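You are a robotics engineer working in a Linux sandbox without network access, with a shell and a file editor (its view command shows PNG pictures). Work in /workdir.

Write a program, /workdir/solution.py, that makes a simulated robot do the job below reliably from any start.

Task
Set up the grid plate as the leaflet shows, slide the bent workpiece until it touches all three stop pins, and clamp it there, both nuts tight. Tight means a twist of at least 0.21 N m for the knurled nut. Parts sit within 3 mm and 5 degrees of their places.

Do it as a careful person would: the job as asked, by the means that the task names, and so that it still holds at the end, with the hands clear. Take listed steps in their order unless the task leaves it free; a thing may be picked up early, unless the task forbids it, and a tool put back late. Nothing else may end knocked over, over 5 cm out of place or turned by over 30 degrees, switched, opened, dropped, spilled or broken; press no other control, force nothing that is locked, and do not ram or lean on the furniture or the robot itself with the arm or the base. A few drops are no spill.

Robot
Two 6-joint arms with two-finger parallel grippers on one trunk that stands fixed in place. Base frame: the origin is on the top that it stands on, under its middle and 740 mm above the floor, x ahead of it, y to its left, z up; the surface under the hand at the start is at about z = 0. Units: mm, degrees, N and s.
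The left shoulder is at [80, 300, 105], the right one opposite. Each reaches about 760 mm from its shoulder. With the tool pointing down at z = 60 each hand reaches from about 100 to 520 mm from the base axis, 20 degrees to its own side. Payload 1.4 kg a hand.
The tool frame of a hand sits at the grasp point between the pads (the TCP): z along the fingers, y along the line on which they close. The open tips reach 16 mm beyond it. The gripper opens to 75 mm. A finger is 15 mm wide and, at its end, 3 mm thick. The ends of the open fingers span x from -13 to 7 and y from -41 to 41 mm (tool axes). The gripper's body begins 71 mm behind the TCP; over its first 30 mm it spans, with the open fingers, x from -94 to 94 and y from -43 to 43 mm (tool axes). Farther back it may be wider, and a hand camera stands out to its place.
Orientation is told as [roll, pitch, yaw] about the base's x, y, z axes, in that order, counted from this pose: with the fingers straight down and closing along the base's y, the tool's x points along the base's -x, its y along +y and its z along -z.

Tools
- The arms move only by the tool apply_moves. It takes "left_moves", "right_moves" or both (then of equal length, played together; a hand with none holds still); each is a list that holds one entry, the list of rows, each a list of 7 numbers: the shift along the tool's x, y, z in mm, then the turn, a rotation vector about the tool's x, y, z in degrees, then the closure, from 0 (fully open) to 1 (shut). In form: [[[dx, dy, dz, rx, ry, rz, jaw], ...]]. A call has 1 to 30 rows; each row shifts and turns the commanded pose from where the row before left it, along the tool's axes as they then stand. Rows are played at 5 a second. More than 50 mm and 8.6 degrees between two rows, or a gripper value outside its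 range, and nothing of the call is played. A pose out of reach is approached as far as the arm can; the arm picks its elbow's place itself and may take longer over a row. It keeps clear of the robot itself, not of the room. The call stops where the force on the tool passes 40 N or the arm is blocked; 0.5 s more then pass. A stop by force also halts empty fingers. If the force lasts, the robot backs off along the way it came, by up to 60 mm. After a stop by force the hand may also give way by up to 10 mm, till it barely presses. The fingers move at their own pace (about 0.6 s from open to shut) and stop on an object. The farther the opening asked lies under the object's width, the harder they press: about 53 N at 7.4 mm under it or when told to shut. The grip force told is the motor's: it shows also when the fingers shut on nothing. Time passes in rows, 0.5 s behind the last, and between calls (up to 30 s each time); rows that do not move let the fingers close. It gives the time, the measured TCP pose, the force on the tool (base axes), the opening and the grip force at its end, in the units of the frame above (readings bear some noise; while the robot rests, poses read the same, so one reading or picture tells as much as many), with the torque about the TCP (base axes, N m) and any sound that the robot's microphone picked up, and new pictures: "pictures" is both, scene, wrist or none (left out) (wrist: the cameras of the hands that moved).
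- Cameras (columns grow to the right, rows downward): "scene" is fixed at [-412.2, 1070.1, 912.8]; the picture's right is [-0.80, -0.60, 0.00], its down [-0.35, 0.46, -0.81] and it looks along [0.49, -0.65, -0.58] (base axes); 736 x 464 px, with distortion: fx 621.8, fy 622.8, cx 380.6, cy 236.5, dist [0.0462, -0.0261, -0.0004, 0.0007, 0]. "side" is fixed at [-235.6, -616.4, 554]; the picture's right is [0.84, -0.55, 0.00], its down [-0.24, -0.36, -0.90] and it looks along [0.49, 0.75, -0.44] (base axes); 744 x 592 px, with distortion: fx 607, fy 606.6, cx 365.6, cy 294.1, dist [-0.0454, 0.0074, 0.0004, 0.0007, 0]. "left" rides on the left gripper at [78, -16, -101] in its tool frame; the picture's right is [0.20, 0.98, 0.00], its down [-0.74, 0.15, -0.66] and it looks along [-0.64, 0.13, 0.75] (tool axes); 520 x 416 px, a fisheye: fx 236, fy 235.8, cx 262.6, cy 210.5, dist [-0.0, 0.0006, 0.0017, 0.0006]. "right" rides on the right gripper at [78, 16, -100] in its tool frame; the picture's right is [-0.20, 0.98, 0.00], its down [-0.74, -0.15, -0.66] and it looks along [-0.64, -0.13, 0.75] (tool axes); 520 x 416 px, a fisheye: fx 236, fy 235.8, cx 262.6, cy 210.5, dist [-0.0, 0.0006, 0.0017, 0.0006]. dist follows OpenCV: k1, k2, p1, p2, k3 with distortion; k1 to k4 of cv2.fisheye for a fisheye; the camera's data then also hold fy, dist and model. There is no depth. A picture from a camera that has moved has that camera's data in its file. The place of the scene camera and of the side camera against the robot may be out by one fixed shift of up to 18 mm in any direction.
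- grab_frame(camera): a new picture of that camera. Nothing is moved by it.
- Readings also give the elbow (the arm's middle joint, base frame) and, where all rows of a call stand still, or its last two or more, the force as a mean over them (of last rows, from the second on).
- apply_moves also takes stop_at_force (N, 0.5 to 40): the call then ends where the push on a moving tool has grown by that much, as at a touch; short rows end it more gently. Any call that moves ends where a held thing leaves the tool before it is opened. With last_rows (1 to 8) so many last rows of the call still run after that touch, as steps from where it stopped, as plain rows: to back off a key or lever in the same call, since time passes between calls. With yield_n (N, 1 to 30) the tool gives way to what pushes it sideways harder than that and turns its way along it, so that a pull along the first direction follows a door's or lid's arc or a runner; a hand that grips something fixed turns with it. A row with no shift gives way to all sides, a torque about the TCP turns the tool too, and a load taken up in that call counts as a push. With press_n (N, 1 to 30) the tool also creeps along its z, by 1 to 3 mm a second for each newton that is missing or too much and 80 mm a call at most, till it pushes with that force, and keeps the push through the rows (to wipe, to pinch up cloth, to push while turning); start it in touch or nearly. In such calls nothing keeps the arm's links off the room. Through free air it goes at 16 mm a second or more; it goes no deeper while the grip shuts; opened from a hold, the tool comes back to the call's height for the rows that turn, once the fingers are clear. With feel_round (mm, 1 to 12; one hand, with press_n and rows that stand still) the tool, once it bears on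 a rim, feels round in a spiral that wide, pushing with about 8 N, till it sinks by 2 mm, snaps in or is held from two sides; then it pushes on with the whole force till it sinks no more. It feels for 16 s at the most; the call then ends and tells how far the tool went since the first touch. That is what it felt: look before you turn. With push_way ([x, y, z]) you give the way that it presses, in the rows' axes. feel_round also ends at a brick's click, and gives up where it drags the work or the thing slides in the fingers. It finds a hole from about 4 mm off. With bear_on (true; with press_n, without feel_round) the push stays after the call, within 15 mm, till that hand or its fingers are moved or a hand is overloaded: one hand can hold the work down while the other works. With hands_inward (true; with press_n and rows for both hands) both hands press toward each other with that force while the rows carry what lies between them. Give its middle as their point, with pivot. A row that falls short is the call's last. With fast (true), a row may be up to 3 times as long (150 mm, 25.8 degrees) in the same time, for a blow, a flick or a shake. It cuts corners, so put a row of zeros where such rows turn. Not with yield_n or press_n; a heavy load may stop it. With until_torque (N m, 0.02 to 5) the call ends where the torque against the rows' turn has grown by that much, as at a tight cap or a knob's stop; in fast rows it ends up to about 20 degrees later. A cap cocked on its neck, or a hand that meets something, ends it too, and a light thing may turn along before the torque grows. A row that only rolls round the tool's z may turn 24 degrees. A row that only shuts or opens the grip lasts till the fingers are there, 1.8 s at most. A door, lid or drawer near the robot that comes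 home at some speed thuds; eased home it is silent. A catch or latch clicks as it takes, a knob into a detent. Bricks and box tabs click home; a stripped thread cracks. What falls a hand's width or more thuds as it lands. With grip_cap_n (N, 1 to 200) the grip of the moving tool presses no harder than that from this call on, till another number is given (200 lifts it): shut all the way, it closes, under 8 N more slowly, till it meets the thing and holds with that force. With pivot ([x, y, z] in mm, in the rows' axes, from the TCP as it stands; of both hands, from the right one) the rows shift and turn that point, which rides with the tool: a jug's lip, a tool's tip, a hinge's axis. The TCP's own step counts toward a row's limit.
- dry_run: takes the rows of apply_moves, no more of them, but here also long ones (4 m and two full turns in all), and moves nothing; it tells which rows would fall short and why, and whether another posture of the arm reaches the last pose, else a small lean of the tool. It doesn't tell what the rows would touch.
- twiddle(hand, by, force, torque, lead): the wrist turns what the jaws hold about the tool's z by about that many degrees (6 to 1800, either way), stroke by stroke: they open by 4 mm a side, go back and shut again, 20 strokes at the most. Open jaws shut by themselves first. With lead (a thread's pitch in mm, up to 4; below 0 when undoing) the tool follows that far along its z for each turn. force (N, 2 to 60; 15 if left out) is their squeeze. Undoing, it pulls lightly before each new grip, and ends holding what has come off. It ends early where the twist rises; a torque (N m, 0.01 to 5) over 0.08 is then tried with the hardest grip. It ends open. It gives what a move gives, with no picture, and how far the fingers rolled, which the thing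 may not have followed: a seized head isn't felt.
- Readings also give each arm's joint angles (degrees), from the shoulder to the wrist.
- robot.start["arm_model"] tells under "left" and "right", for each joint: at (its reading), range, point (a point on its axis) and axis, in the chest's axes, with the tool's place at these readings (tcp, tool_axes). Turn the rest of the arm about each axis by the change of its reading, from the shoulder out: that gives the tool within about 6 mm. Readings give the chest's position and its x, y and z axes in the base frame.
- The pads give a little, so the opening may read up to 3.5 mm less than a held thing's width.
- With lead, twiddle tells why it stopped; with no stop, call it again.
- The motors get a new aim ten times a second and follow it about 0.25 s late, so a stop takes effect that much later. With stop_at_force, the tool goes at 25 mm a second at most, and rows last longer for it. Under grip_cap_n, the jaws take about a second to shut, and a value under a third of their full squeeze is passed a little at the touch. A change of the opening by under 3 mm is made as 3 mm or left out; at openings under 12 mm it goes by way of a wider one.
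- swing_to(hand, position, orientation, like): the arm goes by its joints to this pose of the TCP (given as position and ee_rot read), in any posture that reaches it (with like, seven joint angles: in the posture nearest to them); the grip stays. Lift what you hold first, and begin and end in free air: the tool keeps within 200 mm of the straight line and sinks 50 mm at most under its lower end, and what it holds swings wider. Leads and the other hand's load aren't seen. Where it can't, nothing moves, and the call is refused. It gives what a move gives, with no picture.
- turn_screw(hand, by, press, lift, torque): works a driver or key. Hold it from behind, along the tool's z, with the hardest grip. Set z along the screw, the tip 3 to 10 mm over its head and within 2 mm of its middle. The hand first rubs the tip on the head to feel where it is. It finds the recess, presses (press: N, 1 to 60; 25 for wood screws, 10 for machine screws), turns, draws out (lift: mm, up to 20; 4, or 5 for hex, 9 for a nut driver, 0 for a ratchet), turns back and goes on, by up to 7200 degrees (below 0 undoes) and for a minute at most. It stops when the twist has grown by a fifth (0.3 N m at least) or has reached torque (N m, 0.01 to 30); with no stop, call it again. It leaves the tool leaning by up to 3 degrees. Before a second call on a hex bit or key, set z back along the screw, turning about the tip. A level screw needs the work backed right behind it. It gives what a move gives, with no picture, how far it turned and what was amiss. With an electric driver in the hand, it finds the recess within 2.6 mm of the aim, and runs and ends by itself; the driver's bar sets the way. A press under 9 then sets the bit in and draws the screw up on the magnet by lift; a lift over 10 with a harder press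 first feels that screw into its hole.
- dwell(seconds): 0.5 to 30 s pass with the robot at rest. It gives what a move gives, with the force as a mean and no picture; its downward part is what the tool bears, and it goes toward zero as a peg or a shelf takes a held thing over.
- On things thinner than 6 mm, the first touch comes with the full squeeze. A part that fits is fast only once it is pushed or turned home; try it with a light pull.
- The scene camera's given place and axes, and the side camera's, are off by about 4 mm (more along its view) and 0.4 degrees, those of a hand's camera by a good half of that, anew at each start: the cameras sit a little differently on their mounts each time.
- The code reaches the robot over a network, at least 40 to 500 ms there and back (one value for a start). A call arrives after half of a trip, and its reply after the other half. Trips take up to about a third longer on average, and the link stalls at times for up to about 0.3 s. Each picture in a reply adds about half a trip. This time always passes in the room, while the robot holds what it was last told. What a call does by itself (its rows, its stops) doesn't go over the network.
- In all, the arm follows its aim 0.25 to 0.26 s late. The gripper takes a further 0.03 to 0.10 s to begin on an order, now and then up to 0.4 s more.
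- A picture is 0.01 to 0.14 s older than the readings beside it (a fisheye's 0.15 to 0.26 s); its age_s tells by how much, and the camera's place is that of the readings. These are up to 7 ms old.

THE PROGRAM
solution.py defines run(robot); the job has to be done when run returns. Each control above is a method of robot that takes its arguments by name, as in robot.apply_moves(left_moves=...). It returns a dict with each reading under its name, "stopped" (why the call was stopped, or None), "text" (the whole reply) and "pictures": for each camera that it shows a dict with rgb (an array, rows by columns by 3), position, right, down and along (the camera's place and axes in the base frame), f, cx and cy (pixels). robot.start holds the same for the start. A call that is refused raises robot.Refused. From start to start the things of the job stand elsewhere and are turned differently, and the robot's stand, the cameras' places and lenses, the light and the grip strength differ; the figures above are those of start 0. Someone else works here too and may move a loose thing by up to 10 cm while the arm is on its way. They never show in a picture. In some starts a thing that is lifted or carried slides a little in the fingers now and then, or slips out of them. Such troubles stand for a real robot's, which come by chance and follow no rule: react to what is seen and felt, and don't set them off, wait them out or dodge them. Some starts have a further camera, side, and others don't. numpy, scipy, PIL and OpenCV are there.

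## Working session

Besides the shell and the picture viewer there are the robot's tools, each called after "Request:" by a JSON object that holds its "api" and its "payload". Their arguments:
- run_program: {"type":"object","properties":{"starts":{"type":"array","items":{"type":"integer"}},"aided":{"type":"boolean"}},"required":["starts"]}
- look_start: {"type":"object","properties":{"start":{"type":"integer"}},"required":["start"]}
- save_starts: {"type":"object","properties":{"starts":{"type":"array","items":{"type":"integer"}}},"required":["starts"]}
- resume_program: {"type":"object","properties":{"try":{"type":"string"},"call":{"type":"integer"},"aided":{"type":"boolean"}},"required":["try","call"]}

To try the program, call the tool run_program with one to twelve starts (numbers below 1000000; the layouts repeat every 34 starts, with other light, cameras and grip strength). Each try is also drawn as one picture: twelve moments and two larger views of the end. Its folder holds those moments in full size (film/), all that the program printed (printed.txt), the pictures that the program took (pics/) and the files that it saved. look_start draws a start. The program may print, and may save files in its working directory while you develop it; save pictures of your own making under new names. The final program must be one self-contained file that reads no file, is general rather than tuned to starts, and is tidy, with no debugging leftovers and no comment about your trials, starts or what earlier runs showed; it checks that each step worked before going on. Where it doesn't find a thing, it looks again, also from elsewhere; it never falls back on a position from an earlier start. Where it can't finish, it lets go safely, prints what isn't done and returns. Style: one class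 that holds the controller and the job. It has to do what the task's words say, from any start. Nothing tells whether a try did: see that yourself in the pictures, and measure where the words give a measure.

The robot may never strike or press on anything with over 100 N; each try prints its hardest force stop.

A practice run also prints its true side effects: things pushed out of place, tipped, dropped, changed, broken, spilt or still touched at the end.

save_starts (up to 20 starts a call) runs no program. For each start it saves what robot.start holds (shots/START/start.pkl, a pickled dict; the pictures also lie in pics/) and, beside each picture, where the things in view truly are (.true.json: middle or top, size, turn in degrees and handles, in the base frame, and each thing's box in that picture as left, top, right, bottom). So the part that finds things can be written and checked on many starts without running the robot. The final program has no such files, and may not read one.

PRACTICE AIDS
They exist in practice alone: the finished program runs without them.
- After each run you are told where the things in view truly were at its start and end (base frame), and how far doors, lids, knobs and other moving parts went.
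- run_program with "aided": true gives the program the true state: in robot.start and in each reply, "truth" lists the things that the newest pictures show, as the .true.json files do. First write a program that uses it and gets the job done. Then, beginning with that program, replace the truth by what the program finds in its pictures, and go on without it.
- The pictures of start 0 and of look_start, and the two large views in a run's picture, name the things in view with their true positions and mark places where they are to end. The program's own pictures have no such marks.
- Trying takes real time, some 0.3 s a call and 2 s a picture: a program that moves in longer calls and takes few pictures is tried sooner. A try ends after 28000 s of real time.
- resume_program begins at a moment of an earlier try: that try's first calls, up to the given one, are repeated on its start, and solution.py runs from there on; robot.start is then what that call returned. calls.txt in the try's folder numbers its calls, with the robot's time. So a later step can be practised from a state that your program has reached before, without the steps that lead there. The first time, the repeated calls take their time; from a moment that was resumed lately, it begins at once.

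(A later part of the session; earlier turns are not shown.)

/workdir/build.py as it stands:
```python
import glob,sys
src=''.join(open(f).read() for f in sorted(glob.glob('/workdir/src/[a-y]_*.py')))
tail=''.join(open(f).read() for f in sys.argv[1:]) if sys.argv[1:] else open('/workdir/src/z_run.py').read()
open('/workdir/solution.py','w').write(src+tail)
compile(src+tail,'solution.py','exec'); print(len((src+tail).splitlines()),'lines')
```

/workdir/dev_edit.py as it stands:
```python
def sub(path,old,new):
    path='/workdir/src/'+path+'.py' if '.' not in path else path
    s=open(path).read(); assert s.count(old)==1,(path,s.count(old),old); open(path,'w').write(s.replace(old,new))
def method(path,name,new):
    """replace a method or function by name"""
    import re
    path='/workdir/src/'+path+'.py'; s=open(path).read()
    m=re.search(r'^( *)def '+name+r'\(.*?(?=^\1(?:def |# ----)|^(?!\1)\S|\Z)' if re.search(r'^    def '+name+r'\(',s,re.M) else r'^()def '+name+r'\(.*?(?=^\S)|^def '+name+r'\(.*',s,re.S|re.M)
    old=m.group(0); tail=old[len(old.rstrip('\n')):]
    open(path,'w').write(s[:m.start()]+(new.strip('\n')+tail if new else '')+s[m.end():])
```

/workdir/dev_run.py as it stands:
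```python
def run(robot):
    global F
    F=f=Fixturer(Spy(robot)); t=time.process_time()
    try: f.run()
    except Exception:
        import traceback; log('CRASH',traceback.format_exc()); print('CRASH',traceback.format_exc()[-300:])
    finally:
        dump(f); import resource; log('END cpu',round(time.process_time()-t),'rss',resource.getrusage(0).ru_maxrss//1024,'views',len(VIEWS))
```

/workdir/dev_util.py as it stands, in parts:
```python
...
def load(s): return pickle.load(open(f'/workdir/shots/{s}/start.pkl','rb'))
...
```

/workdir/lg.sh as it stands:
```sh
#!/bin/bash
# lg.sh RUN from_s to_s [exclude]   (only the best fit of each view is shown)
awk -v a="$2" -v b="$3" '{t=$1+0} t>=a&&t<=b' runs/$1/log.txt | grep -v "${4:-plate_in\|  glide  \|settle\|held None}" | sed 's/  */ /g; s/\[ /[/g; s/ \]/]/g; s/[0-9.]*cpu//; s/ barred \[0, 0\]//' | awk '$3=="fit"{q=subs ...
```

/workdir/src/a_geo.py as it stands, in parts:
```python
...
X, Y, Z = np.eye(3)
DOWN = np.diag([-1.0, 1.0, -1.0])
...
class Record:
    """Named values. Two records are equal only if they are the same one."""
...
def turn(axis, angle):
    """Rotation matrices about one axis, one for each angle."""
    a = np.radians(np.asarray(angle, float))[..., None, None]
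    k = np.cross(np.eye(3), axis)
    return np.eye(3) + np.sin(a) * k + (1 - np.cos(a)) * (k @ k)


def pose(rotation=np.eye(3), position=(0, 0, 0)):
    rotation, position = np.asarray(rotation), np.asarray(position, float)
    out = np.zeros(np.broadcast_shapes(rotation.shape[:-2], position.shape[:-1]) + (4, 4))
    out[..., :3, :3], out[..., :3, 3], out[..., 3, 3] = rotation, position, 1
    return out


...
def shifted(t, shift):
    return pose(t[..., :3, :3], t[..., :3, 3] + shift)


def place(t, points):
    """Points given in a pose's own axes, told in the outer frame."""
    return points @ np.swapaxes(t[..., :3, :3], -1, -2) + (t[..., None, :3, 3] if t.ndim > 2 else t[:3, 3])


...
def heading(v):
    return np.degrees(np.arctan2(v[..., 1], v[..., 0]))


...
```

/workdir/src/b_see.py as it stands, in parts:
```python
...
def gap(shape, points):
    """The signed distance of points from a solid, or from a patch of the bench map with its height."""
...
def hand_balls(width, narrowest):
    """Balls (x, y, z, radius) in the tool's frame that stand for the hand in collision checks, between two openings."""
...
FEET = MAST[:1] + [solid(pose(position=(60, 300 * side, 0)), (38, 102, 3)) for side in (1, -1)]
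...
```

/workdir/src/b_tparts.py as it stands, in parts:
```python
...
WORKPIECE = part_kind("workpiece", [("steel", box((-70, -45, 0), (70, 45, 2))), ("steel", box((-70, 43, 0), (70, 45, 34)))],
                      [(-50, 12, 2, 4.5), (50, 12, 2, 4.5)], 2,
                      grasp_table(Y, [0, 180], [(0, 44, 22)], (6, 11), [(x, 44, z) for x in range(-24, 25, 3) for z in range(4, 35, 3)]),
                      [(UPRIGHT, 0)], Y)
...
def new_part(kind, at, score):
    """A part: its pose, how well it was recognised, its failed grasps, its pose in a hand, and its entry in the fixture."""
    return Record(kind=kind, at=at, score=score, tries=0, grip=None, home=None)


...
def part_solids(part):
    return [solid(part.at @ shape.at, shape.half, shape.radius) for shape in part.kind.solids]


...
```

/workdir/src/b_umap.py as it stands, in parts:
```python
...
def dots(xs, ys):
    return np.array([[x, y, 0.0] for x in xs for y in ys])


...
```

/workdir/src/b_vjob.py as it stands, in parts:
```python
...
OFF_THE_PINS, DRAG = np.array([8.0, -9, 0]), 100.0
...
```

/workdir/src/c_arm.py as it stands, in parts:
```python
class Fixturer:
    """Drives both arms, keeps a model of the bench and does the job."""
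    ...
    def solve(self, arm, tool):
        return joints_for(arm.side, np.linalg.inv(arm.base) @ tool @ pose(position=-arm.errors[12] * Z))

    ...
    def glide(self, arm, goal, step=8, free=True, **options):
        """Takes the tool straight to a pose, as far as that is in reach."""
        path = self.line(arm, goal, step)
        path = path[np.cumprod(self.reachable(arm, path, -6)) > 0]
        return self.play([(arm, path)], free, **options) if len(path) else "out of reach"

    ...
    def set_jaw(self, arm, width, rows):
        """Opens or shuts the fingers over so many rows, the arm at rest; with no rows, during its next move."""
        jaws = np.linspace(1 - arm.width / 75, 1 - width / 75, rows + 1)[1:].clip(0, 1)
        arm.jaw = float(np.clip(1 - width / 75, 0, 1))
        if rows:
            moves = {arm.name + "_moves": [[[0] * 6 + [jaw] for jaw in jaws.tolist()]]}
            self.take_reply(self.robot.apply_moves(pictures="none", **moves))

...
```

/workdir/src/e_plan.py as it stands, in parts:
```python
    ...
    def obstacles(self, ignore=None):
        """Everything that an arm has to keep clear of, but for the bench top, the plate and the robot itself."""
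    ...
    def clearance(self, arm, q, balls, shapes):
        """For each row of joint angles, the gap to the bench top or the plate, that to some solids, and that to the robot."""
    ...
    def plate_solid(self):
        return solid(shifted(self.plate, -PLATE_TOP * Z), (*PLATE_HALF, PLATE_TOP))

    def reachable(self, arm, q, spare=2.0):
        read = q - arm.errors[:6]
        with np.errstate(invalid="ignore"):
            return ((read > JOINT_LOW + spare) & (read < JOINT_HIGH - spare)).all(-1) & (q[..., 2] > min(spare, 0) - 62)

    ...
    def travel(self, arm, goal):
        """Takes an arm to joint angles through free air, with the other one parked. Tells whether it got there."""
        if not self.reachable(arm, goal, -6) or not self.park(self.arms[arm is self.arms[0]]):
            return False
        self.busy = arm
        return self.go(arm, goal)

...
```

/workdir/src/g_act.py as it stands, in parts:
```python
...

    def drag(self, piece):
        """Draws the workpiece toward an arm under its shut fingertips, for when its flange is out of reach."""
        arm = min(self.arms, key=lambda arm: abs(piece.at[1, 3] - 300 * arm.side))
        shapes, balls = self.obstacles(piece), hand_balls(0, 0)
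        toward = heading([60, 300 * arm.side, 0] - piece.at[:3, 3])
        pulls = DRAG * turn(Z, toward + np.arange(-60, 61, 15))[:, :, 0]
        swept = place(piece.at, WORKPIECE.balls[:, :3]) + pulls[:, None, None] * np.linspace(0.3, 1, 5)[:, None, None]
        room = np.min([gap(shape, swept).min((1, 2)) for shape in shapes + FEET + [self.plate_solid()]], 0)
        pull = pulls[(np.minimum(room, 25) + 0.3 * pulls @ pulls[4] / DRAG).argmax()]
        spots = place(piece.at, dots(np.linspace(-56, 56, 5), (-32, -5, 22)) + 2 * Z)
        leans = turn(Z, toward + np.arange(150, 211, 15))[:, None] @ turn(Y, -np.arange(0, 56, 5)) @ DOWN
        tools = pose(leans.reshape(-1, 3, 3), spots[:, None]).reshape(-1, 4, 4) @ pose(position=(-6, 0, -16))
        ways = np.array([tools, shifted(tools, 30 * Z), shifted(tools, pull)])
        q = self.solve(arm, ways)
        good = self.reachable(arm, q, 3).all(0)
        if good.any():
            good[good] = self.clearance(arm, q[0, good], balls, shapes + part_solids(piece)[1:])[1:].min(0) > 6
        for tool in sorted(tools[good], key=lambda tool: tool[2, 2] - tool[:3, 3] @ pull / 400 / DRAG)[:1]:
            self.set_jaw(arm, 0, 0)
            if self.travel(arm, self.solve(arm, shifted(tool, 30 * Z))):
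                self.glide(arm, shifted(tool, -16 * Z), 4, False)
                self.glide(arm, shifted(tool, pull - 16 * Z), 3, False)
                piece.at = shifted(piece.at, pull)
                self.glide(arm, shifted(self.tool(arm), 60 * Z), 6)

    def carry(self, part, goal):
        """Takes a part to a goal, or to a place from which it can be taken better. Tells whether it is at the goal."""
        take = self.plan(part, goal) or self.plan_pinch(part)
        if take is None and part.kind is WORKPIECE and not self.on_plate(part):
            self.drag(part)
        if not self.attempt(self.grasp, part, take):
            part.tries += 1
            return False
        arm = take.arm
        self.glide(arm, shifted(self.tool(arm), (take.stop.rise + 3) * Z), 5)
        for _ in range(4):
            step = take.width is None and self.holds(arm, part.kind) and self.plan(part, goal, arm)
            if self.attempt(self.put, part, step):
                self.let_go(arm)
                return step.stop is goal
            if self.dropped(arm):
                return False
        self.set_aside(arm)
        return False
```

```bash
cd /workdir && cat > tmp/e12.py <<'EOF'
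from dev_edit import *
method('src/g_act.py','drag','''    def drag(self, piece):
        """Draws the workpiece toward an arm with shut fingers laid behind its flange, for when it is too far to be gripped."""
        arm = min(self.arms, key=lambda arm: abs(piece.at[1, 3] - 300 * arm.side))
        shapes, balls = self.obstacles(piece), hand_balls(0, 0)
        toward = heading([60, 300 * arm.side, 0] - piece.at[:3, 3])
        pulls = DRAG * turn(Z, toward + np.arange(-60, 61, 15))[:, :, 0]
        swept = place(piece.at, WORKPIECE.balls[:, :3]) + pulls[:, None, None] * np.linspace(0.3, 1, 5)[:, None, None]
        room = np.min([gap(shape, swept).min((1, 2)) for shape in shapes + FEET + [self.plate_solid()]], 0)
        pull = pulls[(np.minimum(room, 25) + 0.3 * pulls @ pulls[4] / DRAG).argmax()]
        spots = place(piece.at, dots(np.arange(-56, 57, 14), np.arange(-36, 25, 12)) + 2 * Z)
        leans = turn(Z, toward + np.arange(150, 211, 15))[:, None] @ turn(Y, -np.arange(0, 56, 5)) @ DOWN
        tools = pose(leans.reshape(-1, 3, 3), spots[:, None]).reshape(-1, 4, 4) @ pose(position=(-6, 0, -16))
        q = self.solve(arm, np.array([tools, shifted(tools, 45 * Z), shifted(tools, pull)]))
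        good = self.reachable(arm, q, 3).all(0)
        if good.any():
            good[good] = self.clearance(arm, q[0, good], balls, shapes + part_solids(piece)[1:])[1:].min(0) > 4
        aside = np.abs(np.cross(place(tools, 16 * Z[None])[:, 0] - place(piece.at, 10 * Y), pull / DRAG)[:, 2])
        tool = tools[np.where(good, tools[:, 2, 2] + aside / 40, np.inf).argmin()]
        self.set_jaw(arm, 0, 0)
        if good.any() and self.travel(arm, self.solve(arm, shifted(tool, 45 * Z))):
            self.glide(arm, shifted(tool, -5 * Z), 5, False)
            self.glide(arm, shifted(tool, pull - 5 * Z), 3, False)
            piece.at = shifted(piece.at, 0.75 * pull)
            self.glide(arm, shifted(self.tool(arm), 60 * Z - 0.15 * pull), 6)
''')
sub('src/g_act.py','''            self.drag(part)
''','''            self.drag(part)
            return False
''')
EOF
PYTHONPATH=. python tmp/e12.py && python build.py dev_log.py dev_run.py && python lint.py | grep -v "unused local"; cat t_all2.py | head -40; cat dev_off.py | head -60
```

```text
from dev_off import *
exec(open('exp9_data.py').read()+open('exp9.py').read())
f=Fixturer(Record(start=pickle.load(open('runs/020_start1/start.pkl','rb'))))
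for a in f.arms: a.errors=a.errors*0
Fixturer.permitted=lambda s,a,q: np.ones(len(q),bool)
for s in map(int,sys.argv[1:]): trial(f,s,sys.stdout)
import pickle,glob,time,sys,json
from dev_util import save,tile,truth
def source(): return ''.join(open(f).read() for f in sorted(glob.glob('/workdir/src/[a-y]_*.py')))
exec(source())
np.set_printoptions(suppress=True,linewidth=180,precision=2)
def offline(run,name='survey.pkl'):
    f=Fixturer(Record(start=pickle.load(open(f'runs/{run}/start.pkl','rb')))); return f,views_of(f,run,name)
def views_of(f,run,name):
    A={a.name:a for a in f.arms}
    return [Record(**{**d,'arm':A[d['hand']],'others':list(zip(f.arms,d['others']))}) for d in pickle.load(open(f'runs/{run}/{name}','rb'))]
def bright(im): 
    im=im.astype(np.float32); return (255*np.clip(im/np.percentile(im,99.5),0,1)**.7).astype(np.uint8)
def loaded(run,name='views.pkl'):
    f,V=offline(run,name); c=pickle.load(open(f'runs/{run}/cal.pkl','rb')); f.plate=c['plate']
    for a,(e,m,g) in zip(f.arms,c['arms']): a.errors,a.mount,a.gains=e,m,g; a.base=base_error(a.side,e)
    return f,V
def billboard(v,c,size,px=300):
    """picture rectified on the plane through c facing the camera, z up"""
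    d=unit(c-v.camera[:3,3]); r=unit(np.cross(d,Z)) if abs(d[2])<.97 else unit(np.cross(d,X)); u=np.cross(r,d); a=np.linspace(-.5,.5,px)*size
    uv=project(v,c+a[None,:,None]*r-a[:,None,None]*u).astype(np.float32)
    im=cv2.remap((v.rgb*v.arm.gains).astype(np.float32),uv,None,cv2.INTER_CUBIC)
    def to(P):
        w=P-v.camera[:3,3]; w=v.camera[:3,3]+w*(((c-v.camera[:3,3])@d)/(w@d))[...,None]-c
        return np.stack([(w@r/size+.5)*(px-1),(.5-w@u/size)*(px-1)],-1)
    return (255*np.clip(im/max(60,np.percentile(im,99.5)),0,1)**.65).astype(np.uint8),to,np.degrees(np.arccos(-d[2]))

def calibrated(run,name='survey.pkl'):
    f,V=offline(run,name)
    for a in f.arms: f.learn_camera(a,[v for v in V if v.arm is a][:6])
    left=[f.develop(v) for v in V]
    for _ in range(2): left=[v for v in left if not f.sight_plate(v)]
    for v in V: v.camera=f.camera(v.arm,v.q,v.slack)
    return f,V
def overlay(v,kind,at,size=None,px=300,text=''):
    P=np.vstack([c for _,c in kind.pieces]); c=place(at,(P.min(0)+P.max(0))/2); size=size or np.linalg.norm(np.ptp(P,axis=0))*1.05+6
    im,to,off=billboard(v,c,size,px); im=im.copy()
    for col,pts,pix,n in outline(v,kind,at):
        for p in to(pts): cv2.circle(im,(int(p[0]*8),int(p[1]*8)),7,(255,0,255),-1,cv2.LINE_AA,3)
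    cv2.putText(im,f'{off:.0f}deg '+text,(3,12),0,.4,(255,255,0)); return im
SHORT={'rest pad':'pad','stop pin':'pin','spacer sleeve':'sleeve','knurled nut':'nut','clamp strap':'strap','bent steel workpiece':'workpiece'}
KIND={k.name:k for k in (PAD,PIN,SLEEVE,NUT,STRAP,WORKPIECE)}
def logged(run):
    run=sorted(glob.glob(f'/workdir/runs/{run}*'))[0]
    f=Fixturer(Record(start=pickle.load(open(run+'/start.pkl','rb')))); c=pickle.load(open(run+'/cal.pkl','rb')); f.plate=c['plate']
    for a,(e,m,g) in zip(f.arms,c['arms']): a.errors,a.mount,a.gains=e,m,g; a.base=base_error(a.side,e)
    A={a.name:a for a in f.arms}; L=pickle.load(open(run+'/views.pkl','rb'))
    def get(n):
        d=L[n]; return f.develop(Record(**{**d,'rgb':cv2.imdecode(d['rgb'],1),'arm':A[d['hand']],'others':list(zip(f.arms,d['others']))}))
    return f,L,get
def cached(run):
    import os
    p=f'/workdir/runs/{run}/cal.pkl'
    if not os.path.exists(p):
        f,V=calibrated(run); pickle.dump(dict(plate=f.plate,arms=[(a.errors,a.mount,a.gains) for a in f.arms]),open(p,'wb'))
    f,V=loaded(run,'survey.pkl'); return f,[f.develop(v) for v in V]
def all_truth(s):
    T={}
    for c in ('scene','left','right','side'):
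        try:
            for t in json.load(open(f'/workdir/shots/{s%34}/pics/000_{c}.true.json'))['things']: T[t['name'],tuple(t['centre'])]=tTraceback (most recent call last):
  File "/workdir/tmp/e12.py", line 2, in <module>
    method('src/g_act.py','drag','''    def drag(self, piece):
    ~~~~~~^^^^^^^^^^^^^^^^^^^^^^^^^^^^^^^^^^^^^^^^^^^^^^^^^^^^
            """Draws the workpiece toward an arm with shut fingers laid behind its flange, for when it is too far to be gripped."""
            ^^^^^^^^^^^^^^^^^^^^^^^^^^^^^^^^^^^^^^^^^^^^^^^^^^^^^^^^^^^^^^^^^^^^^^^^^^^^^^^^^^^^^^^^^^^^^^^^^^^^^^^^^^^^^^^^^^^^^^^
    ...<21 lines>...
                self.glide(arm, shifted(self.tool(arm), 60 * Z - 0.15 * pull), 6)
                ^^^^^^^^^^^^^^^^^^^^^^^^^^^^^^^^^^^^^^^^^^^^^^^^^^^^^^^^^^^^^^^^^
    ''')
    ^^^^
  File "/workdir/dev_edit.py", line 7, in method
    path='/workdir/src/'+path+'.py'; s=open(path).read()
                                       ~~~~^^^^^^
FileNotFoundError: [Errno 2] No such file or directory: '/workdir/src/src/g_act.py.py'
```

```bash
cd /workdir && sed -i "s#'src/g_act.py'#'g_act'#g" tmp/e12.py && PYTHONPATH=. python tmp/e12.py && python build.py dev_log.py dev_run.py && python lint.py | grep -v "unused local"; cat > t_drag.py <<'EOF'
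from dev_off import *
f=Fixturer(Record(start=pickle.load(open('runs/020_start1/start.pkl','rb'))))
f.plate=pose(turn(Z,-45),(375,-148,22))
for a in f.arms: a.errors=a.errors*0
piece=new_part(WORKPIECE,pose(turn(Z,62),(736,-181,0)),1); f.parts=[piece]
Fixturer.set_jaw=lambda *a:None
def tr(s,arm,q): print('travel',q, s.tool(arm,q)[:3,2:].T, 'tip',place(np.linalg.inv(piece.at),place(s.tool(arm,q),16*Z)-45*Z)); return True
Fixturer.travel=tr
Fixturer.glide=lambda s,arm,g,*a: print('glide',g[:3,3],s.solve(arm,g))
f.drag(piece)
EOF
python t_drag.py
```

```text
2182 lines
2111 lines; longest 147
travel [  9.25  67.62 -60.57 -62.05   0.6    0.42] [[   0.81    0.14   -0.57]
 [ 737.08 -188.31   61.09]] tip [  2.12 -14.71   6.91]
glide [ 737.08 -188.31   11.09] [  9.25  67.2  -48.37 -73.83   0.6    0.42]
glide [ 638.59 -205.65   11.09] [  9.09  40.84   1.26 -97.1    0.73   0.51]
glide [ 411.87 -293.1   179.  ] [  0.82  34.76 -43.32  10.46   0.43  -0.82]
```

Request:
{"api": "run_program", "payload": {"starts": [2,35,54,3,7,11]}}

```text
start 2: the program ran to its end; ended at 974 s after 331 calls; force stops 0; side effects: none; picture: runs/026_start2/film.png
truly, at the start (base frame, mm): rest pad middle [91.0, 30.0, 15.0], turned 2.0 degrees; rest pad middle [279.0, 14.0, 15.0], turned -154.0 degrees; rest pad middle [267.0, 255.0, 15.0], turned -79.0 degrees; stop pin middle [205.0, -184.0, 28.0], turned -173.0 degrees; stop pin middle [474.0, -18.0, 28.0], turned 93.0 degrees; stop pin middle [157.0, -109.0, 28.0], turned 118.0 degrees; bent steel workpiece middle [736.0, -181.0, 17.0], turned 62.0 degrees; spacer sleeve middle [259.0, -308.0, 9.0], turned -112.0 degrees; clamp strap middle [670.0, -333.0, 5.0], turned -66.0 degrees; spacer sleeve middle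 [422.0, -559.0, 9.0], turned -65.0 degrees; clamp strap middle [553.0, -431.0, 5.0], turned -30.0 degrees; knurled nut middle [302.0, -343.0, 9.0], turned -72.0 degrees; knurled nut middle [672.0, -470.0, 9.0], turned 40.0 degrees; rubber mallet middle [325.0, 424.0, 29.0], turned -37.0 degrees; leaflet middle [597.0, 107.0, 133.0], turned -39.0 degrees
truly, at the end (base frame, mm): rest pad middle [403.0, -177.0, 23.0], turned -43.0 degrees; rest pad middle [346.0, -120.0, 23.0], turned -79.0 degrees; rest pad middle [347.0, -177.0, 23.0], turned 176.0 degrees; stop pin middle [375.0, -92.0, 36.0], turned 172.0 degrees; stop pin middle [318.0, -92.0, 36.0], turned 168.0 degrees; stop pin middle [431.0, -148.0, 36.0], turned 73.0 degrees; bent steel workpiece middle [728.0, -183.0, 17.0], turned 61.0 degrees; spacer sleeve middle [259.0, -308.0, 9.0], turned -112.0 degrees; clamp strap middle [670.0, -333.0, 5.0], turned -66.0 degrees; spacer sleeve middle [422.0, -559.0, 9.0], turned -65.0 degrees; clamp strap middle [553.0, -431.0, 5.0], turned -30.0 degrees; knurled nut middle [302.0, -343.0, 9.0], turned -72.0 degrees; knurled nut middle [672.0, -470.0, 9.0], turned 40.0 degrees; rubber mallet middle [325.0, 424.0, 29.0], turned -37.0 degrees
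Not done: the workpiece could not be put at D3. Not in place: workpiece at D3, sleeve at C1, sleeve at E1, strap at C1, strap at E1, nut at C1, nut at E1. The workpiece is not clamped.

start 35: the program ran to its end; ended at 1222 s after 733 calls; force stops 0; side effects: fx nut1 on the floor; picture: runs/026_start35/film.png
truly, at the start (base frame, mm): rest pad middle [343.0, 701.0, 15.0], turned -95.0 degrees; rest pad middle [333.0, 452.0, 15.0], turned -34.0 degrees; rest pad middle [123.0, 479.0, 15.0], turned 110.0 degrees; stop pin middle [183.0, 704.0, 28.0], turned -130.0 degrees; stop pin middle [438.0, 615.0, 28.0], turned -137.0 degrees; stop pin middle [152.0, 315.0, 28.0], turned -48.0 degrees; bent steel workpiece middle [487.0, 9.0, 17.0], turned 8.0 degrees; spacer sleeve middle [462.0, 317.0, 9.0], turned -136.0 degrees; clamp strap middle [284.0, -36.0, 5.0], turned -7.0 degrees; spacer sleeve middle [63.0, -78.0, 9.0], turned -88.0 degrees; clamp strap middle [320.0, -200.0, 5.0], turned -161.0 degrees; knurled nut middle [36.0, 102.0, 9.0], turned -74.0 degrees; knurled nut middle [141.0, 236.0, 9.0], turned 104.0 degrees; leaflet middle [605.0, 321.0, 133.0], turned -93.0 degrees; parts bin middle [640.0, -220.0, 63.0], turned -87.0 degrees
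truly, at the end (base frame, mm): rest pad middle [310.0, 240.0, 23.0], turned -169.0 degrees; rest pad middle [270.0, 280.0, 23.0], turned -66.0 degrees; rest pad middle [310.0, 320.0, 23.0], turned 36.0 degrees; stop pin middle [350.0, 240.0, 36.0], turned 140.0 degrees; stop pin middle [310.0, 360.0, 36.0], turned -124.0 degrees; stop pin middle [350.0, 320.0, 36.0], turned -16.0 degrees; bent steel workpiece middle [297.0, 282.0, 54.0], turned -90.0 degrees; spacer sleeve middle [230.0, 320.0, 31.0], turned 119.0 degrees; clamp strap middle [247.0, 319.0, 44.0], turned -91.0 degrees; spacer sleeve middle [230.0, 240.0, 31.0], turned 17.0 degrees; clamp strap middle [247.0, 239.0, 44.0], turned -90.0 degrees; knurled nut middle [230.0, 320.0, 65.0], turned -89.0 degrees; knurled nut middle [192.0, -525.0, -731.0], turned 35.0 degrees
Not done: no loose nut was found. Not in place: nut at E1. The workpiece is not clamped.

start 54: the program ran to its end; ended at 1328 s after 835 calls; force stops 0; side effects: none; picture: runs/026_start54/film.png
truly, at the start (base frame, mm): rest pad middle [140.0, 253.0, 15.0], turned -98.0 degrees; rest pad middle [401.0, 533.0, 15.0], turned 76.0 degrees; rest pad middle [135.0, 334.0, 15.0], turned 82.0 degrees; stop pin middle [293.0, 300.0, 8.0], turned -131.0 degrees; stop pin middle [427.0, 183.0, 28.0], turned -161.0 degrees; stop pin middle [217.0, 373.0, 28.0], turned 97.0 degrees; bent steel workpiece middle [400.0, -125.0, 17.0], turned -87.0 degrees; spacer sleeve middle [110.0, 207.0, 9.0], turned -175.0 degrees; clamp strap middle [254.0, -98.0, 5.0], turned 26.0 degrees; spacer sleeve middle [239.0, -254.0, 9.0], turned -53.0 degrees; clamp strap middle [350.0, -242.0, 5.0], turned -137.0 degrees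; knurled nut middle [142.0, 57.0, 9.0], turned 53.0 degrees; knurled nut middle [131.0, -231.0, 9.0], turned -51.0 degrees; leaflet middle [605.0, 134.0, 133.0], turned -87.0 degrees; parts bin middle [640.0, -370.0, 63.0], turned -87.0 degrees; rubber mallet middle [680.0, 570.0, 29.0], turned -82.0 degrees
truly, at the end (base frame, mm): rest pad middle [310.0, 170.0, 23.0], turned -53.0 degrees; rest pad middle [310.0, 90.0, 23.0], turned 2.0 degrees; stop pin middle [350.0, 170.0, 36.0], turned 47.0 degrees; stop pin middle [350.0, 90.0, 36.0], turned -177.0 degrees; stop pin middle [310.0, 211.0, 36.0], turned 11.0 degrees; bent steel workpiece middle [297.0, 133.0, 54.0], turned -90.0 degrees; spacer sleeve middle [230.0, 91.0, 31.0], turned 126.0 degrees; clamp strap middle [246.0, 89.0, 44.0], turned -90.0 degrees; spacer sleeve middle [230.0, 170.0, 31.0], turned 22.0 degrees; clamp strap middle [247.0, 170.0, 44.0], turned -89.0 degrees; knurled nut middle [230.0, 170.0, 58.0], turned 106.0 degrees; knurled nut middle [230.0, 90.0, 58.0], turned -95.0 degrees
The workpiece is clamped against its three pins and both nuts are tight.

start 3: the program ran to its end; ended at 1277 s after 700 calls; force stops 0; side effects: none; picture: runs/026_start3/film.png
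truly, at the start (base frame, mm): rest pad middle [331.0, 783.0, 15.0], turned -77.0 degrees; rest pad middle [343.0, 724.0, 15.0], turned -130.0 degrees; rest pad middle [90.0, 495.0, 15.0], turned -56.0 degrees; stop pin middle [474.0, 453.0, 28.0], turned 156.0 degrees; stop pin middle [279.0, 691.0, 8.0], turned -174.0 degrees; stop pin middle [442.0, 298.0, 28.0], turned 150.0 degrees; bent steel workpiece middle [338.0, -193.0, 17.0], turned -14.0 degrees; spacer sleeve middle [161.0, 122.0, 9.0], turned 58.0 degrees; clamp strap middle [146.0, 220.0, 5.0], turned -147.0 degrees; spacer sleeve middle [124.0, -171.0, 9.0], turned 87.0 degrees; clamp strap middle [307.0, -49.0, 5.0], turned 65.0 degrees; knurled nut middle [156.0, 322.0, 9.0], turned 102.0 degrees; knurled nut middle [51.0, 76.0, 9.0], turned 122.0 degrees; leaflet middle [624.0, 199.0, 133.0], turned -102.0 degrees; parts bin middle [640.0, -220.0, 63.0], turned -87.0 degrees
truly, at the end (base frame, mm): rest pad middle [270.0, 280.0, 23.0], turned 56.0 degrees; rest pad middle [310.0, 240.0, 23.0], turned 80.0 degrees; rest pad middle [310.0, 320.0, 23.0], turned -132.0 degrees; stop pin middle [350.0, 320.0, 36.0], turned 142.0 degrees; stop pin middle [350.0, 240.0, 36.0], turned 131.0 degrees; stop pin middle [310.0, 361.0, 36.0], turned -147.0 degrees; bent steel workpiece middle [297.0, 283.0, 54.0], turned -90.0 degrees; spacer sleeve middle [229.0, 320.0, 31.0], turned 116.0 degrees; clamp strap middle [246.0, 319.0, 44.0], turned -90.0 degrees; spacer sleeve middle [230.0, 239.0, 31.0], turned 72.0 degrees; clamp strap middle [246.0, 239.0, 44.0], turned -90.0 degrees; knurled nut middle [230.0, 320.0, 58.0], turned 19.0 degrees; knurled nut middle [230.0, 240.0, 58.0], turned 96.0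 degrees
The workpiece is clamped against its three pins and both nuts are tight.

start 7: the program ran to its end; ended at 792 s after 508 calls; force stops 0; side effects: none; picture: runs/026_start7/film.png
truly, at the start (base frame, mm): rest pad middle [413.0, 243.0, 15.0], turned 163.0 degrees; rest pad middle [58.0, -68.0, 15.0], turned 149.0 degrees; rest pad middle [348.0, 420.0, 15.0], turned 0.0 degrees; stop pin middle [161.0, 112.0, 28.0], turned -40.0 degrees; stop pin middle [431.0, -71.0, 28.0], turned 74.0 degrees; stop pin middle [429.0, 86.0, 28.0], turned 124.0 degrees; bent steel workpiece middle [264.0, -356.0, 17.0], turned 135.0 degrees; spacer sleeve middle [134.0, 58.0, 9.0], turned 165.0 degrees; clamp strap middle [456.0, -389.0, 5.0], turned -12.0 degrees; spacer sleeve middle [145.0, -492.0, 9.0], turned 159.0 degrees; clamp strap middle [-20.0, -212.0, 5.0], turned 59.0 degrees; knurled nut middle [118.0, -149.0, 9.0], turned -124.0 degrees; knurled nut middle [57.0, -458.0, 9.0], turned 180.0 degrees; leaflet middle [590.0, -119.0, 133.0], turned -91.0 degrees; rubber mallet middle [630.0, 370.0, 29.0], turned -82.0 degrees; parts bin middle [590.0, -570.0, 63.0], turned -87.0 degrees
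truly, at the end (base frame, mm): rest pad middle [220.0, -70.0, 23.0], turned -19.0 degrees; rest pad middle [260.0, -110.0, 23.0], turned 150.0 degrees; stop pin middle [300.0, -110.0, 36.0], turned -106.0 degrees; stop pin middle [260.0, 10.0, 36.0], turned 103.0 degrees; stop pin middle [301.0, -30.0, 36.0], turned 140.0 degrees; bent steel workpiece middle [248.0, -68.0, 54.0], turned -90.0 degrees; spacer sleeve middle [180.0, -30.0, 31.0], turned -51.0 degrees; clamp strap middle [197.0, -30.0, 44.0], turned -90.0 degrees; spacer sleeve middle [180.0, -110.0, 31.0], turned -144.0 degrees; clamp strap middle [-20.0, -212.0, 5.0], turned 59.0 degrees; knurled nut middle [118.0, -149.0, 9.0], turned -124.0 degrees; knurled nut middle [57.0, -458.0, 9.0], turned 180.0 degrees; parts bin middle [590.0, -570.0, 63.0], turned -87.0 degrees
Not done: the strap could not be put at E1. Not in place: strap at E1, nut at C1, nut at E1. The workpiece is not clamped.

start 11: the program ran to its end; ended at 1523 s after 669 calls; force stops 0; side effects: none; picture: runs/026_start11/film.png
truly, at the start (base frame, mm): rest pad middle [41.0, 69.0, 15.0], turned -120.0 degrees; rest pad middle [508.0, -69.0, 15.0], turned -67.0 degrees; rest pad middle [378.0, 40.0, 15.0], turned 33.0 degrees; stop pin middle [158.0, 221.0, 28.0], turned 112.0 degrees; stop pin middle [346.0, 73.0, 28.0], turned 171.0 degrees; stop pin middle [183.0, -118.0, 28.0], turned 138.0 degrees; bent steel workpiece middle [349.0, -401.0, 17.0], turned -69.0 degrees; spacer sleeve middle [604.0, -226.0, 9.0], turned -160.0 degrees; clamp strap middle [664.0, -272.0, 5.0], turned 17.0 degrees; spacer sleeve middle [735.0, -387.0, 9.0], turned 124.0 degrees; clamp strap middle [621.0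, -344.0, 5.0], turned 105.0 degrees; knurled nut middle [596.0, -472.0, 9.0], turned 61.0 degrees; knurled nut middle [251.0, -280.0, 9.0], turned -162.0 degrees; rubber mallet middle [325.0, 424.0, 29.0], turned -37.0 degrees; leaflet middle [593.0, 81.0, 133.0], turned -55.0 degrees
truly, at the end (base frame, mm): rest pad middle [346.0, -177.0, 23.0], turned -59.0 degrees; rest pad middle [346.0, -120.0, 23.0], turned -68.0 degrees; rest pad middle [403.0, -177.0, 23.0], turned 92.0 degrees; stop pin middle [432.0, -148.0, 36.0], turned 64.0 degrees; stop pin middle [375.0, -91.0, 36.0], turned 155.0 degrees; stop pin middle [318.0, -91.0, 36.0], turned 62.0 degrees; bent steel workpiece middle [364.0, -155.0, 54.0], turned -45.0 degrees; clamp strap middle [358.0, -223.0, 44.0], turned -45.0 degrees; spacer sleeve middle [346.0, -233.0, 31.0], turned 148.0 degrees; clamp strap middle [301.0, -166.0, 44.0], turned -45.0 degrees; knurled nut middle [346.0, -233.0, 58.0], turned 102.0 degrees; knurled nut middle [290.0, -177.0, 58.0], turned -139.0 degrees; rubber mallet middle [325.0, 424.0, 29.0], turned -37.0 degrees
The workpiece is clamped against its three pins and both nuts are tight.
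```

```bash
cd /workdir; grep -n "=== inst" runs/026_start2/log.txt | tail -1; W=200 ./lg.sh 026_start2 430 700 | head -70
```

```text
124:370s #177 === installed pin E4
440s #195 DRAG [[0.9 0.1 -0.4]
444s #197 fit v48 workpiece q=0.33 [9.2 -10. 6.6 -0.5 -0.1 7.6 0.1] at [670.2 -231.4 8.]
444s #197 identify [48] workpiece 0.33 [673.8 -209.6 2.1] t1 y41 | workpiece 0.33 [675.7 -234.8 2.] t1 y83 
451s #199 fit v48 workpiece q=0.31 [-2.1 -1.9 2.5 -0.1 -0.7 4.9 0.1] at [651. -196.1 3.9]
451s #199 fit v49 workpiece q=0.32 [-1.6 -9.6 10.1 2.9 -1.8 -3.8 0.] at [651.5 -203.8 11.5]
451s #199 fit v48 workpiece q=0.29 [-2. -2.3 -0.7 -0.1 -0.2 6.2 -0.2] at [651.1 -196.5 0.7]
451s #199 fit v49 workpiece q=0.31 [0.6 -2.9 0.8 0.6 0.5 1.2 0.1] at [653.7 -197.2 2.2]
451s #199 fit v48 workpiece q=0.27 [-1.5 4.7 6.3 0.1 -0.6 0.8 0.1] at [651.6 -189.5 7.7]
451s #199 fit v49 workpiece q=0.29 [2.4 -6. 1.1 1.5 -1.7 -6.1 0.2] at [655.5 -200.2 2.5]
451s #199 fit v48 workpiece q=0.31 [4.2 -11.8 0.4 -0.3 -0.1 0.5 -0.1] at [665.2 -233.1 1.9]
451s #199 fit v49 workpiece q=0.24 [-8.7 -10.3 12.5 -1.8 -1.9 -7.5 -0.] at [652.2 -231.7 14.]
451s #199 fit v48 workpiece q=0.33 [9.2 -10. 6.6 -0.5 -0.1 7.6 0.1] at [670.2 -231.4 8.]
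451s #199 fit v49 workpiece q=0.25 [-3.1 -2.7 12.2 -0.1 -3.1 -2.1 0.2] at [657.9 -224.1 13.7]
451s #199 fit v48 workpiece q=0.27 [4.6 -10.4 4.3 -0.4 -0.9 4.7 0.2] at [665.6 -231.7 5.8]
451s #199 fit v49 workpiece q=0.32 [0.1 -8.4 5.6 0.6 -0.8 -4.1 0.1] at [661.1 -229.8 7.1]
451s #199 fit v48 workpiece q=0.30 [-2.4 3.9 8.5 -0.1 -0.5 6.6 0.1] at [641.1 -207.8 9.8]
451s #199 fit v49 workpiece q=0.35 [2. -2.2 0.8 0.2 0.4 -2.8 -0.] at [645.5 -213.9 2.2]
451s #199 fit v48 workpiece q=0.23 [-0.7 -2.7 4.7 -0.2 -0.8 0.7 0.1] at [642.8 -214.5 6.1]
451s #199 fit v49 workpiece q=0.29 [-1.9 -2.8 2.5 -0.9 0.5 -1.5 -0.] at [641.5 -214.6 3.9]
451s #199 fit v48 workpiece q=0.28 [8. -2.2 -2.6 -0.1 0.4 -5.4 -0.] at [651.4 -213.9 -1.2]
451s #199 fit v49 workpiece q=0.38 [-0.6 -7.7 5.7 1.2 -2.1 -4.9 0.2] at [642.8 -219.4 7.]
451s #199 fit v48 workpiece q=0.25 [-0.1 1.8 0.9 -0.1 -0.1 4.1 -0.1] at [625.8 -200.3 2.1]
451s #199 fit v49 workpiece q=0.37 [-4.7 -6.6 6.6 0.1 -0.2 -1.5 0.1] at [621.3 -208.7 7.9]
451s #199 fit v48 workpiece q=0.27 [2.6 -0. -0.4 0.2 -0.3 -0.2 0.1] at [628.6 -202.1 0.8]
451s #199 fit v49 workpiece q=0.34 [-1.2 -3.5 5. 0.8 -0.4 -2.6 0.1] at [624.7 -205.6 6.2]
451s #199 fit v48 workpiece q=0.25 [0.3 1.8 -4.6 -0.1 0.1 6. -0.1] at [626.3 -200.3 -3.3]
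451s #199 fit v49 workpiece q=0.41 [-7.4 -8.3 8.3 2.1 -1.5 0.5 0.3] at [618.5 -210.4 9.6]
451s #199 fit v48 workpiece q=0.31 [-1.6 -1.1 -0.9 0.2 0.2 -2.2 -0.1] at [669. -205. 0.6]
451s #199 fit v49 workpiece q=0.33 [-4.5 -13.9 11.7 -3.6 -2.8 -3.7 0.2] at [666.1 -217.7 13.2]
451s #199 fit v48 workpiece q=0.27 [2.8 2.9 12.9 -0.1 -0.9 2.9 0.2] at [673.4 -201. 14.4]
451s #199 fit v49 workpiece q=0.27 [-4.6 -6.3 12. -0.8 -3.4 -6.6 0.2] at [666. -210.1 13.5]
451s #199 fit v48 workpiece q=0.33 [0.1 -4.5 4. -0.2 -0.4 -6.3 0.2] at [670.7 -208.3 5.5]
451s #199 fit v49 workpiece q=0.30 [-9.1 -9.4 12.6 -1.8 -0.7 3.6 0.2] at [661.5 -213.3 14.1]
451s #199 fit v48 workpiece q=0.31 [-2.1 -1.9 2.5 -0.1 -0.7 4.9 0.1] at [651. -196.1 3.9]
451s #199 fit v49 workpiece q=0.32 [-1.6 -9.6 10.1 2.9 -1.8 -3.8 0.] at [651.5 -203.8 11.5]
451s #199 fit v48 workpiece q=0.29 [-2. -2.3 -0.7 -0.1 -0.2 6.2 -0.2] at [651.1 -196.5 0.7]
451s #199 fit v49 workpiece q=0.31 [0.6 -2.9 0.8 0.6 0.5 1.2 0.1] at [653.7 -197.2 2.2]
451s #199 fit v48 workpiece q=0.27 [-1.5 4.7 6.3 0.1 -0.6 0.8 0.1] at [651.6 -189.5 7.7]
451s #199 fit v49 workpiece q=0.29 [2.4 -6. 1.1 1.5 -1.7 -6.1 0.2] at [655.5 -200.2 2.5]
451s #199 fit v48 workpiece q=0.29 [-2.2 6.1 3.5 0.1 -0.1 4. 0.3] at [633.4 -178.4 4.8]
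451s #199 fit v49 workpiece q=0.36 [-7.2 -7.5 13.5 5.3 -1.2 0.4 0.4] at [628.4 -192.1 14.8]
451s #199 fit v48 workpiece q=0.30 [-4.9 3.7 7.4 -0.1 -0.1 0.4 0.1] at [630.6 -180.9 8.7]
451s #199 fit v49 workpiece q=0.33 [-4.3 -9.2 14.6 4.8 -0.2 -4.6 0.4] at [631.2 -193.7 15.9]
451s #199 fit v48 workpiece q=0.30 [-3.6 5.4 5.5 0.7 -0.2 4.1 0.1] at [632. -179.2 6.8]
451s #199 fit v49 workpiece q=0.36 [-4.1 -8.8 8.1 3.2 -2.2 -5.3 0.4] at [631.5 -193.3 9.4]
451s #199 fit v48 workpiece q=0.30 [-0.1 3.1 19.2 -2.5 -4.7 -0. 0.9] at [680.1 -183.2 20.8]
451s #199 fit v49 workpiece q=0.42 [-5. 1.9 17.1 -0.6 0.6 1.6 0.6] at [675.2 -184.4 18.6]
451s #199 fit v48 workpiece q=0.29 [14.5 3.9 1. -0.2 -0.2 4.6 0.] at [694.7 -182.5 2.5]
451s #199 fit v49 workpiece q=0.27 [2.8 1.9 9.1 -0.9 -3.4 -5.3 0.] at [683. -184.5 10.6]
451s #199 fit v48 workpiece q=0.23 [-0.9 2.6 13.9 -1. -2.2 11.8 0.4] at [679.3 -183.7 15.4]
451s #199 fit v49 workpiece q=0.33 [-4.6 -9.6 13. -2.6 0. 3.9 0.1] at [675.6 -196. 14.5]
451s #199 fit v48 workpiece q=0.32 [-3.4 3.1 5.3 -0.3 -1. 5.1 0.] at [659.4 -173.6 6.7]
451s #199 fit v49 workpiece q=0.32 [4.2 -4.6 5.5 2. -2. -5.8 0.] at [666.9 -181.3 6.9]
451s #199 fit v48 workpiece q=0.27 [-2. 11. 5.8 0.1 -0.5 7. 0.2] at [660.8 -165.7 7.2]
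451s #199 fit v49 workpiece q=0.25 [-1.2 -0.9 14.2 -0.8 -4.7 -3.5 0.3] at [661.5 -177.6 15.7]
451s #199 fit v48 workpiece q=0.30 [0.6 1.7 6.3 0.7 -0.6 -2.8 0.1] at [663.4 -175. 7.7]
451s #199 fit v49 workpiece q=0.37 [2.8 -6.5 2. -0.4 -0. -8.1 0.1] at [665.5 -183.2 3.5]
451s #199 fit v48 workpiece q=0.28 [-3.2 5.2 2.3 0.1 -0.4 5.3 0.2] at [642. -161.8 3.6]
451s #199 fit v49 workpiece q=0.36 [-6. -12.7 13.2 3.1 -1.4 2.5 0.1] at [639.2 -179.7 14.5]
451s #199 fit v48 workpiece q=0.27 [-0.6 6.4 2.8 0.3 -0.4 7. 0.2] at [644.6 -160.7 4.1]
451s #199 fit v49 workpiece q=0.36 [8. 13.2 7.9 3. 0.1 -0.2 0.] at [653.2 -153.9 9.2]
451s #199 fit v48 workpiece q=0.30 [-4.5 7.1 2.8 -0.1 -0.3 2.8 0.1] at [640.7 -159.9 4.2]
451s #199 fit v49 workpiece q=0.36 [-1.2 -7.9 9.5 2. -2.2 -6.1 0.3] at [643.9 -175. 10.9]
451s #199 identify [48, 49] workpiece 0.36 [696.8 -186. 5.8] t6 y61 | workpiece 0.33 [649.7 -213. 1.1] t0 y42 
451s #199 recognise [48, 49] workpiece 0.27 [729.3 -181.7 1.] t0 y60 
463s #201 fit v50 workpiece q=0.96 [-2.2 -3.3 0.1 0. -0.3 1.3 -0.1] at [727.1 -180.3 1.1]
463s #201 identify [50] workpiece 0.96 [726.9 -180.4 1.4] t0 y61 | workpiece 0.48 [722.4 -179.2 2.4] t1 y-119 
463s #201 plan workpiece None 
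463s #201 PINCH workpiece None 
484s #206 DRAG [[0.9 0.1 -0.4]
```

```bash
cd /workdir && for s in 35 54 3 7 11; do echo "--- $s"; grep -E "FAIL|DROP|PINCH|ASIDE|DRAG|gaps|END|CRASH|out of reach|force on the tool|=== inst" runs/026_start$s/log.txt | sed 's/  */ /g' | cut -c1-130 | awk '{if($3=="==="){printf "[%s %s %s] ",$1,$5,$6} else {print ""; printf "%s",$0" "}}'; echo; done
```

```text
--- 35
[189s pad C3] [222s pad E3] [353s pad D2] [392s pin B3] 
397s #242 PINCH pin left cost 4.2 w 14 toolz [-0.4 -0.4 -0.8] y [-0.8 0.6 0. ] q [ 33. 8. 42. -16. -9. 15.] 1.7cpu 
438s #259 ASIDE [221.3 416.8 96.5] [463s pin C4] [498s pin E4] 
533s #314 PUT FAILED D3 grip [ 4.4 -43.9 32.2] [544s workpiece D3] 
576s #341 gaps [-0.53, -0.89, -0.58] [608s sleeve C1] 
617s #365 INSPECT FAILED sleeve 0.38 [366.6 653.5 9.4] t90 y0 [661s sleeve E1] [703s strap C1] [774s strap E1] 
793s #570 PINCH nut right cost 6.5 w 29 toolz [ 0.1 0.2 -1. ] y [-0.2 1. 0.2] q [ 78. 57. -47. -24. -2. -68.] 2.4cpu 
837s #582 ASIDE [ 186.4 -519.3 64. ] 
837s #582 INSPECT FAILED nut 0.79 [ 191.2 -522.3 11. ] t11 y-69 [870s nut C1] 
892s #615 INSPECT FAILED sleeve 0.27 [115.3 444.2 8.5] t0 y0 
972s #645 INSPECT FAILED nut 0.46 [271.6 197.2 28. ] t180 y180 
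976s #647 INSPECT FAILED sleeve 0.29 [237.5 222. 30.5] t0 y0 
986s #651 INSPECT FAILED sleeve 0.19 [239. 293.1 31.4] t90 y90 
1000s #656 INSPECT FAILED sleeve 0.17 [ 343. -200.5 9.4] t90 y120 
1007s #660 INSPECT FAILED sleeve 0.46 [ 308.1 -164.7 9.4] t90 y135 
1017s #664 INSPECT FAILED sleeve 0.39 [ 95.9 -37.5 9.4] t90 y105 
1037s #670 INSPECT FAILED nut 0.25 [ 107.3 -376.4 14.7] t90 y-45 
1110s #692 INSPECT FAILED sleeve 0.38 [ 264.4 -201.9 8.5] t0 y0 
1113s #694 INSPECT FAILED nut 0.35 [ 351.2 -372.7 14.7] t90 y90 
1120s #698 INSPECT FAILED nut 0.21 [ 282.8 -374.6 14.7] t90 y90 
1145s #705 INSPECT FAILED sleeve 0.26 [-51.3 305.4 9.4] t90 y120 
1174s #716 INSPECT FAILED sleeve 0.66 [ 103.8 -373.9 9.4] t90 y30 
1187s #720 INSPECT FAILED sleeve 0.25 [342.8 280.9 30.5] t0 y0 
1202s #725 INSPECT FAILED nut 0.39 [ 380.4 -374. 14.7] t90 y90 
1205s #727 INSPECT FAILED nut 0.35 [ 415.3 -372.7 14.7] t90 y90 
1207s #729 INSPECT FAILED sleeve 0.24 [ 351.7 -373.7 9.4] t90 y165 
1222s #733 END cpu 183 rss 536 views 146 
--- 54
[186s pad C3] 
196s #257 PINCH pad None 3.9cpu [250s pad E3] 
300s #342 PUT FAILED None grip [ 6.3 0.2 -1.2] [370s pad D2] [409s pin B3] [482s pin C4] [509s pin E4] 
538s #473 PUT FAILED D3 grip [ 8.3 43.9 29.3] [546s workpiece D3] 
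582s #499 gaps [-1.03, -0.55, -0.86] [620s sleeve C1] 
653s #540 apply_moves | right hand out of reach, approached as far as the arm can: row 1 (row 1: the arm would meet the robot's bo 
654s #541 apply_moves | right hand out of reach, approached as far as the arm can: row 1 (row 1: the arm would meet the robot's bo 
655s #542 apply_moves | right hand out of reach, approached as far as the arm can: row 1 (row 1: the arm would meet the robot's bo [673s sleeve E1] [707s strap C1] [739s strap E1] [780s nut C1] [956s nut E1] 
961s #715 gaps [-0.88, -0.49, -0.29] 
1324s #834 gaps [-1.12, -0.23, -0.04] 
1328s #835 END cpu 157 rss 497 views 106 
--- 3
[180s pad C3] [246s pad E3] [326s pad D2] [352s pin B3] [378s pin C4] [444s pin E4] [566s workpiece D3] 
592s #307 gaps [-1.08, -0.71, -0.51] [625s sleeve C1] [669s sleeve E1] [760s strap C1] [808s strap E1] [877s nut C1] [919s nut E1] 
924s #568 gaps [-0.59, -0.17, -0.26] 
1274s #699 gaps [-0.51, -0.14, -0.17] 
1277s #700 END cpu 134 rss 533 views 115 
--- 7
[172s pad C3] [218s pad E3] [287s pad D2] [324s pin B3] [362s pin C4] [402s pin E4] [444s workpiece D3] 
474s #230 gaps [-0.19, -1.09, -0.69] [528s sleeve C1] [571s sleeve E1] 
600s #417 PINCH strap None 2.7cpu [656s strap C1] 
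683s #452 PINCH strap None 1.3cpu 
699s #457 PINCH strap None 0.3cpu 
706s #461 PINCH strap None 0.3cpu 
712s #465 PINCH strap None 0.2cpu 
718s #469 PINCH strap None 0.2cpu 
725s #473 PINCH strap None 0.3cpu 
732s #477 PINCH strap None 0.3cpu 
738s #481 PINCH strap None 0.2cpu 
745s #485 PINCH strap None 0.2cpu 
752s #490 PINCH strap None 0.3cpu 
758s #494 PINCH strap None 0.2cpu 
765s #498 PINCH strap None 0.3cpu 
771s #502 PINCH strap None 0.2cpu 
778s #506 PINCH strap None 0.2cpu 
792s #508 END cpu 151 rss 490 views 100 
--- 11
[202s pad C3] [254s pad E3] 
332s #134 PUT FAILED None grip [15.2 0.7 6.4] 
390s #160 PUT FAILED D2 grip [-16.7 -0.8 33.6] [407s pad D2] [442s pin B3] [488s pin C4] [538s pin E4] [571s workpiece D3] 
603s #275 gaps [-0.58, -0.79, -0.81] 
618s #280 PINCH sleeve right cost 7.4 w 19 toolz [ 0.8 0. -0.6] y [-0.2 1. -0.2] q [ -8. 66. -50. -66. 6. 21.] 0.1cpu 
622s #281 GO FAILED right [ -8.2 57.7 -42.9 -64.6 6.2 21.1] [ -8.1 58.9 -42. -65.2 6.3 21.3] [662s sleeve C1] 
674s #307 PINCH sleeve right cost 11.3 w 19 toolz [ 0.8 0. -0.6] y [-0.2 1. -0.2] q [ -8. 66. -50. -66. 6. 21.] 0.1cpu 
678s #308 GO FAILED right [ -8.3 57.6 -42.6 -64.7 6.2 21.1] [ -8.1 58.8 -41.7 -65.4 6.1 21.1] 
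710s #320 PINCH sleeve right cost 15.4 w 19 toolz [ 0.8 0. -0.6] y [-0.2 1. -0.2] q [ -8. 66. -50. -66. 6. 21.] 0.1cpu 
735s #336 ASIDE [ 493.9 -392.8 55.9] [797s sleeve E1] 
807s #372 PINCH strap right cost 4.3 w 24 toolz [ 0.4 0.1 -0.9] y [-0.2 1. 0. ] q [ -6. 59. -48. -36. 7. 14.] 0.1cpu 
831s #387 ASIDE [ 511.8 -359.9 59.1] [910s strap C1] 
925s #431 PINCH strap right cost 5.9 w 59 toolz [ 0.6 0. -0.8] y [0. 1. 0.] q [ 3. 55. -36. -57. -2. -2.] 0.1cpu 
944s #441 PUT FAILED None grip [ 0.9 -15.5 19. ] 
956s #449 ASIDE [ 515.4 -360.8 56.2] [1021s strap E1] [1059s nut C1] [1130s nut E1] 
1136s #549 gaps [-0.51, -0.75, -0.68] 
1518s #668 gaps [-0.51, -0.78, -0.75] 
1523s #669 END cpu 132 rss 503 views 133 
```

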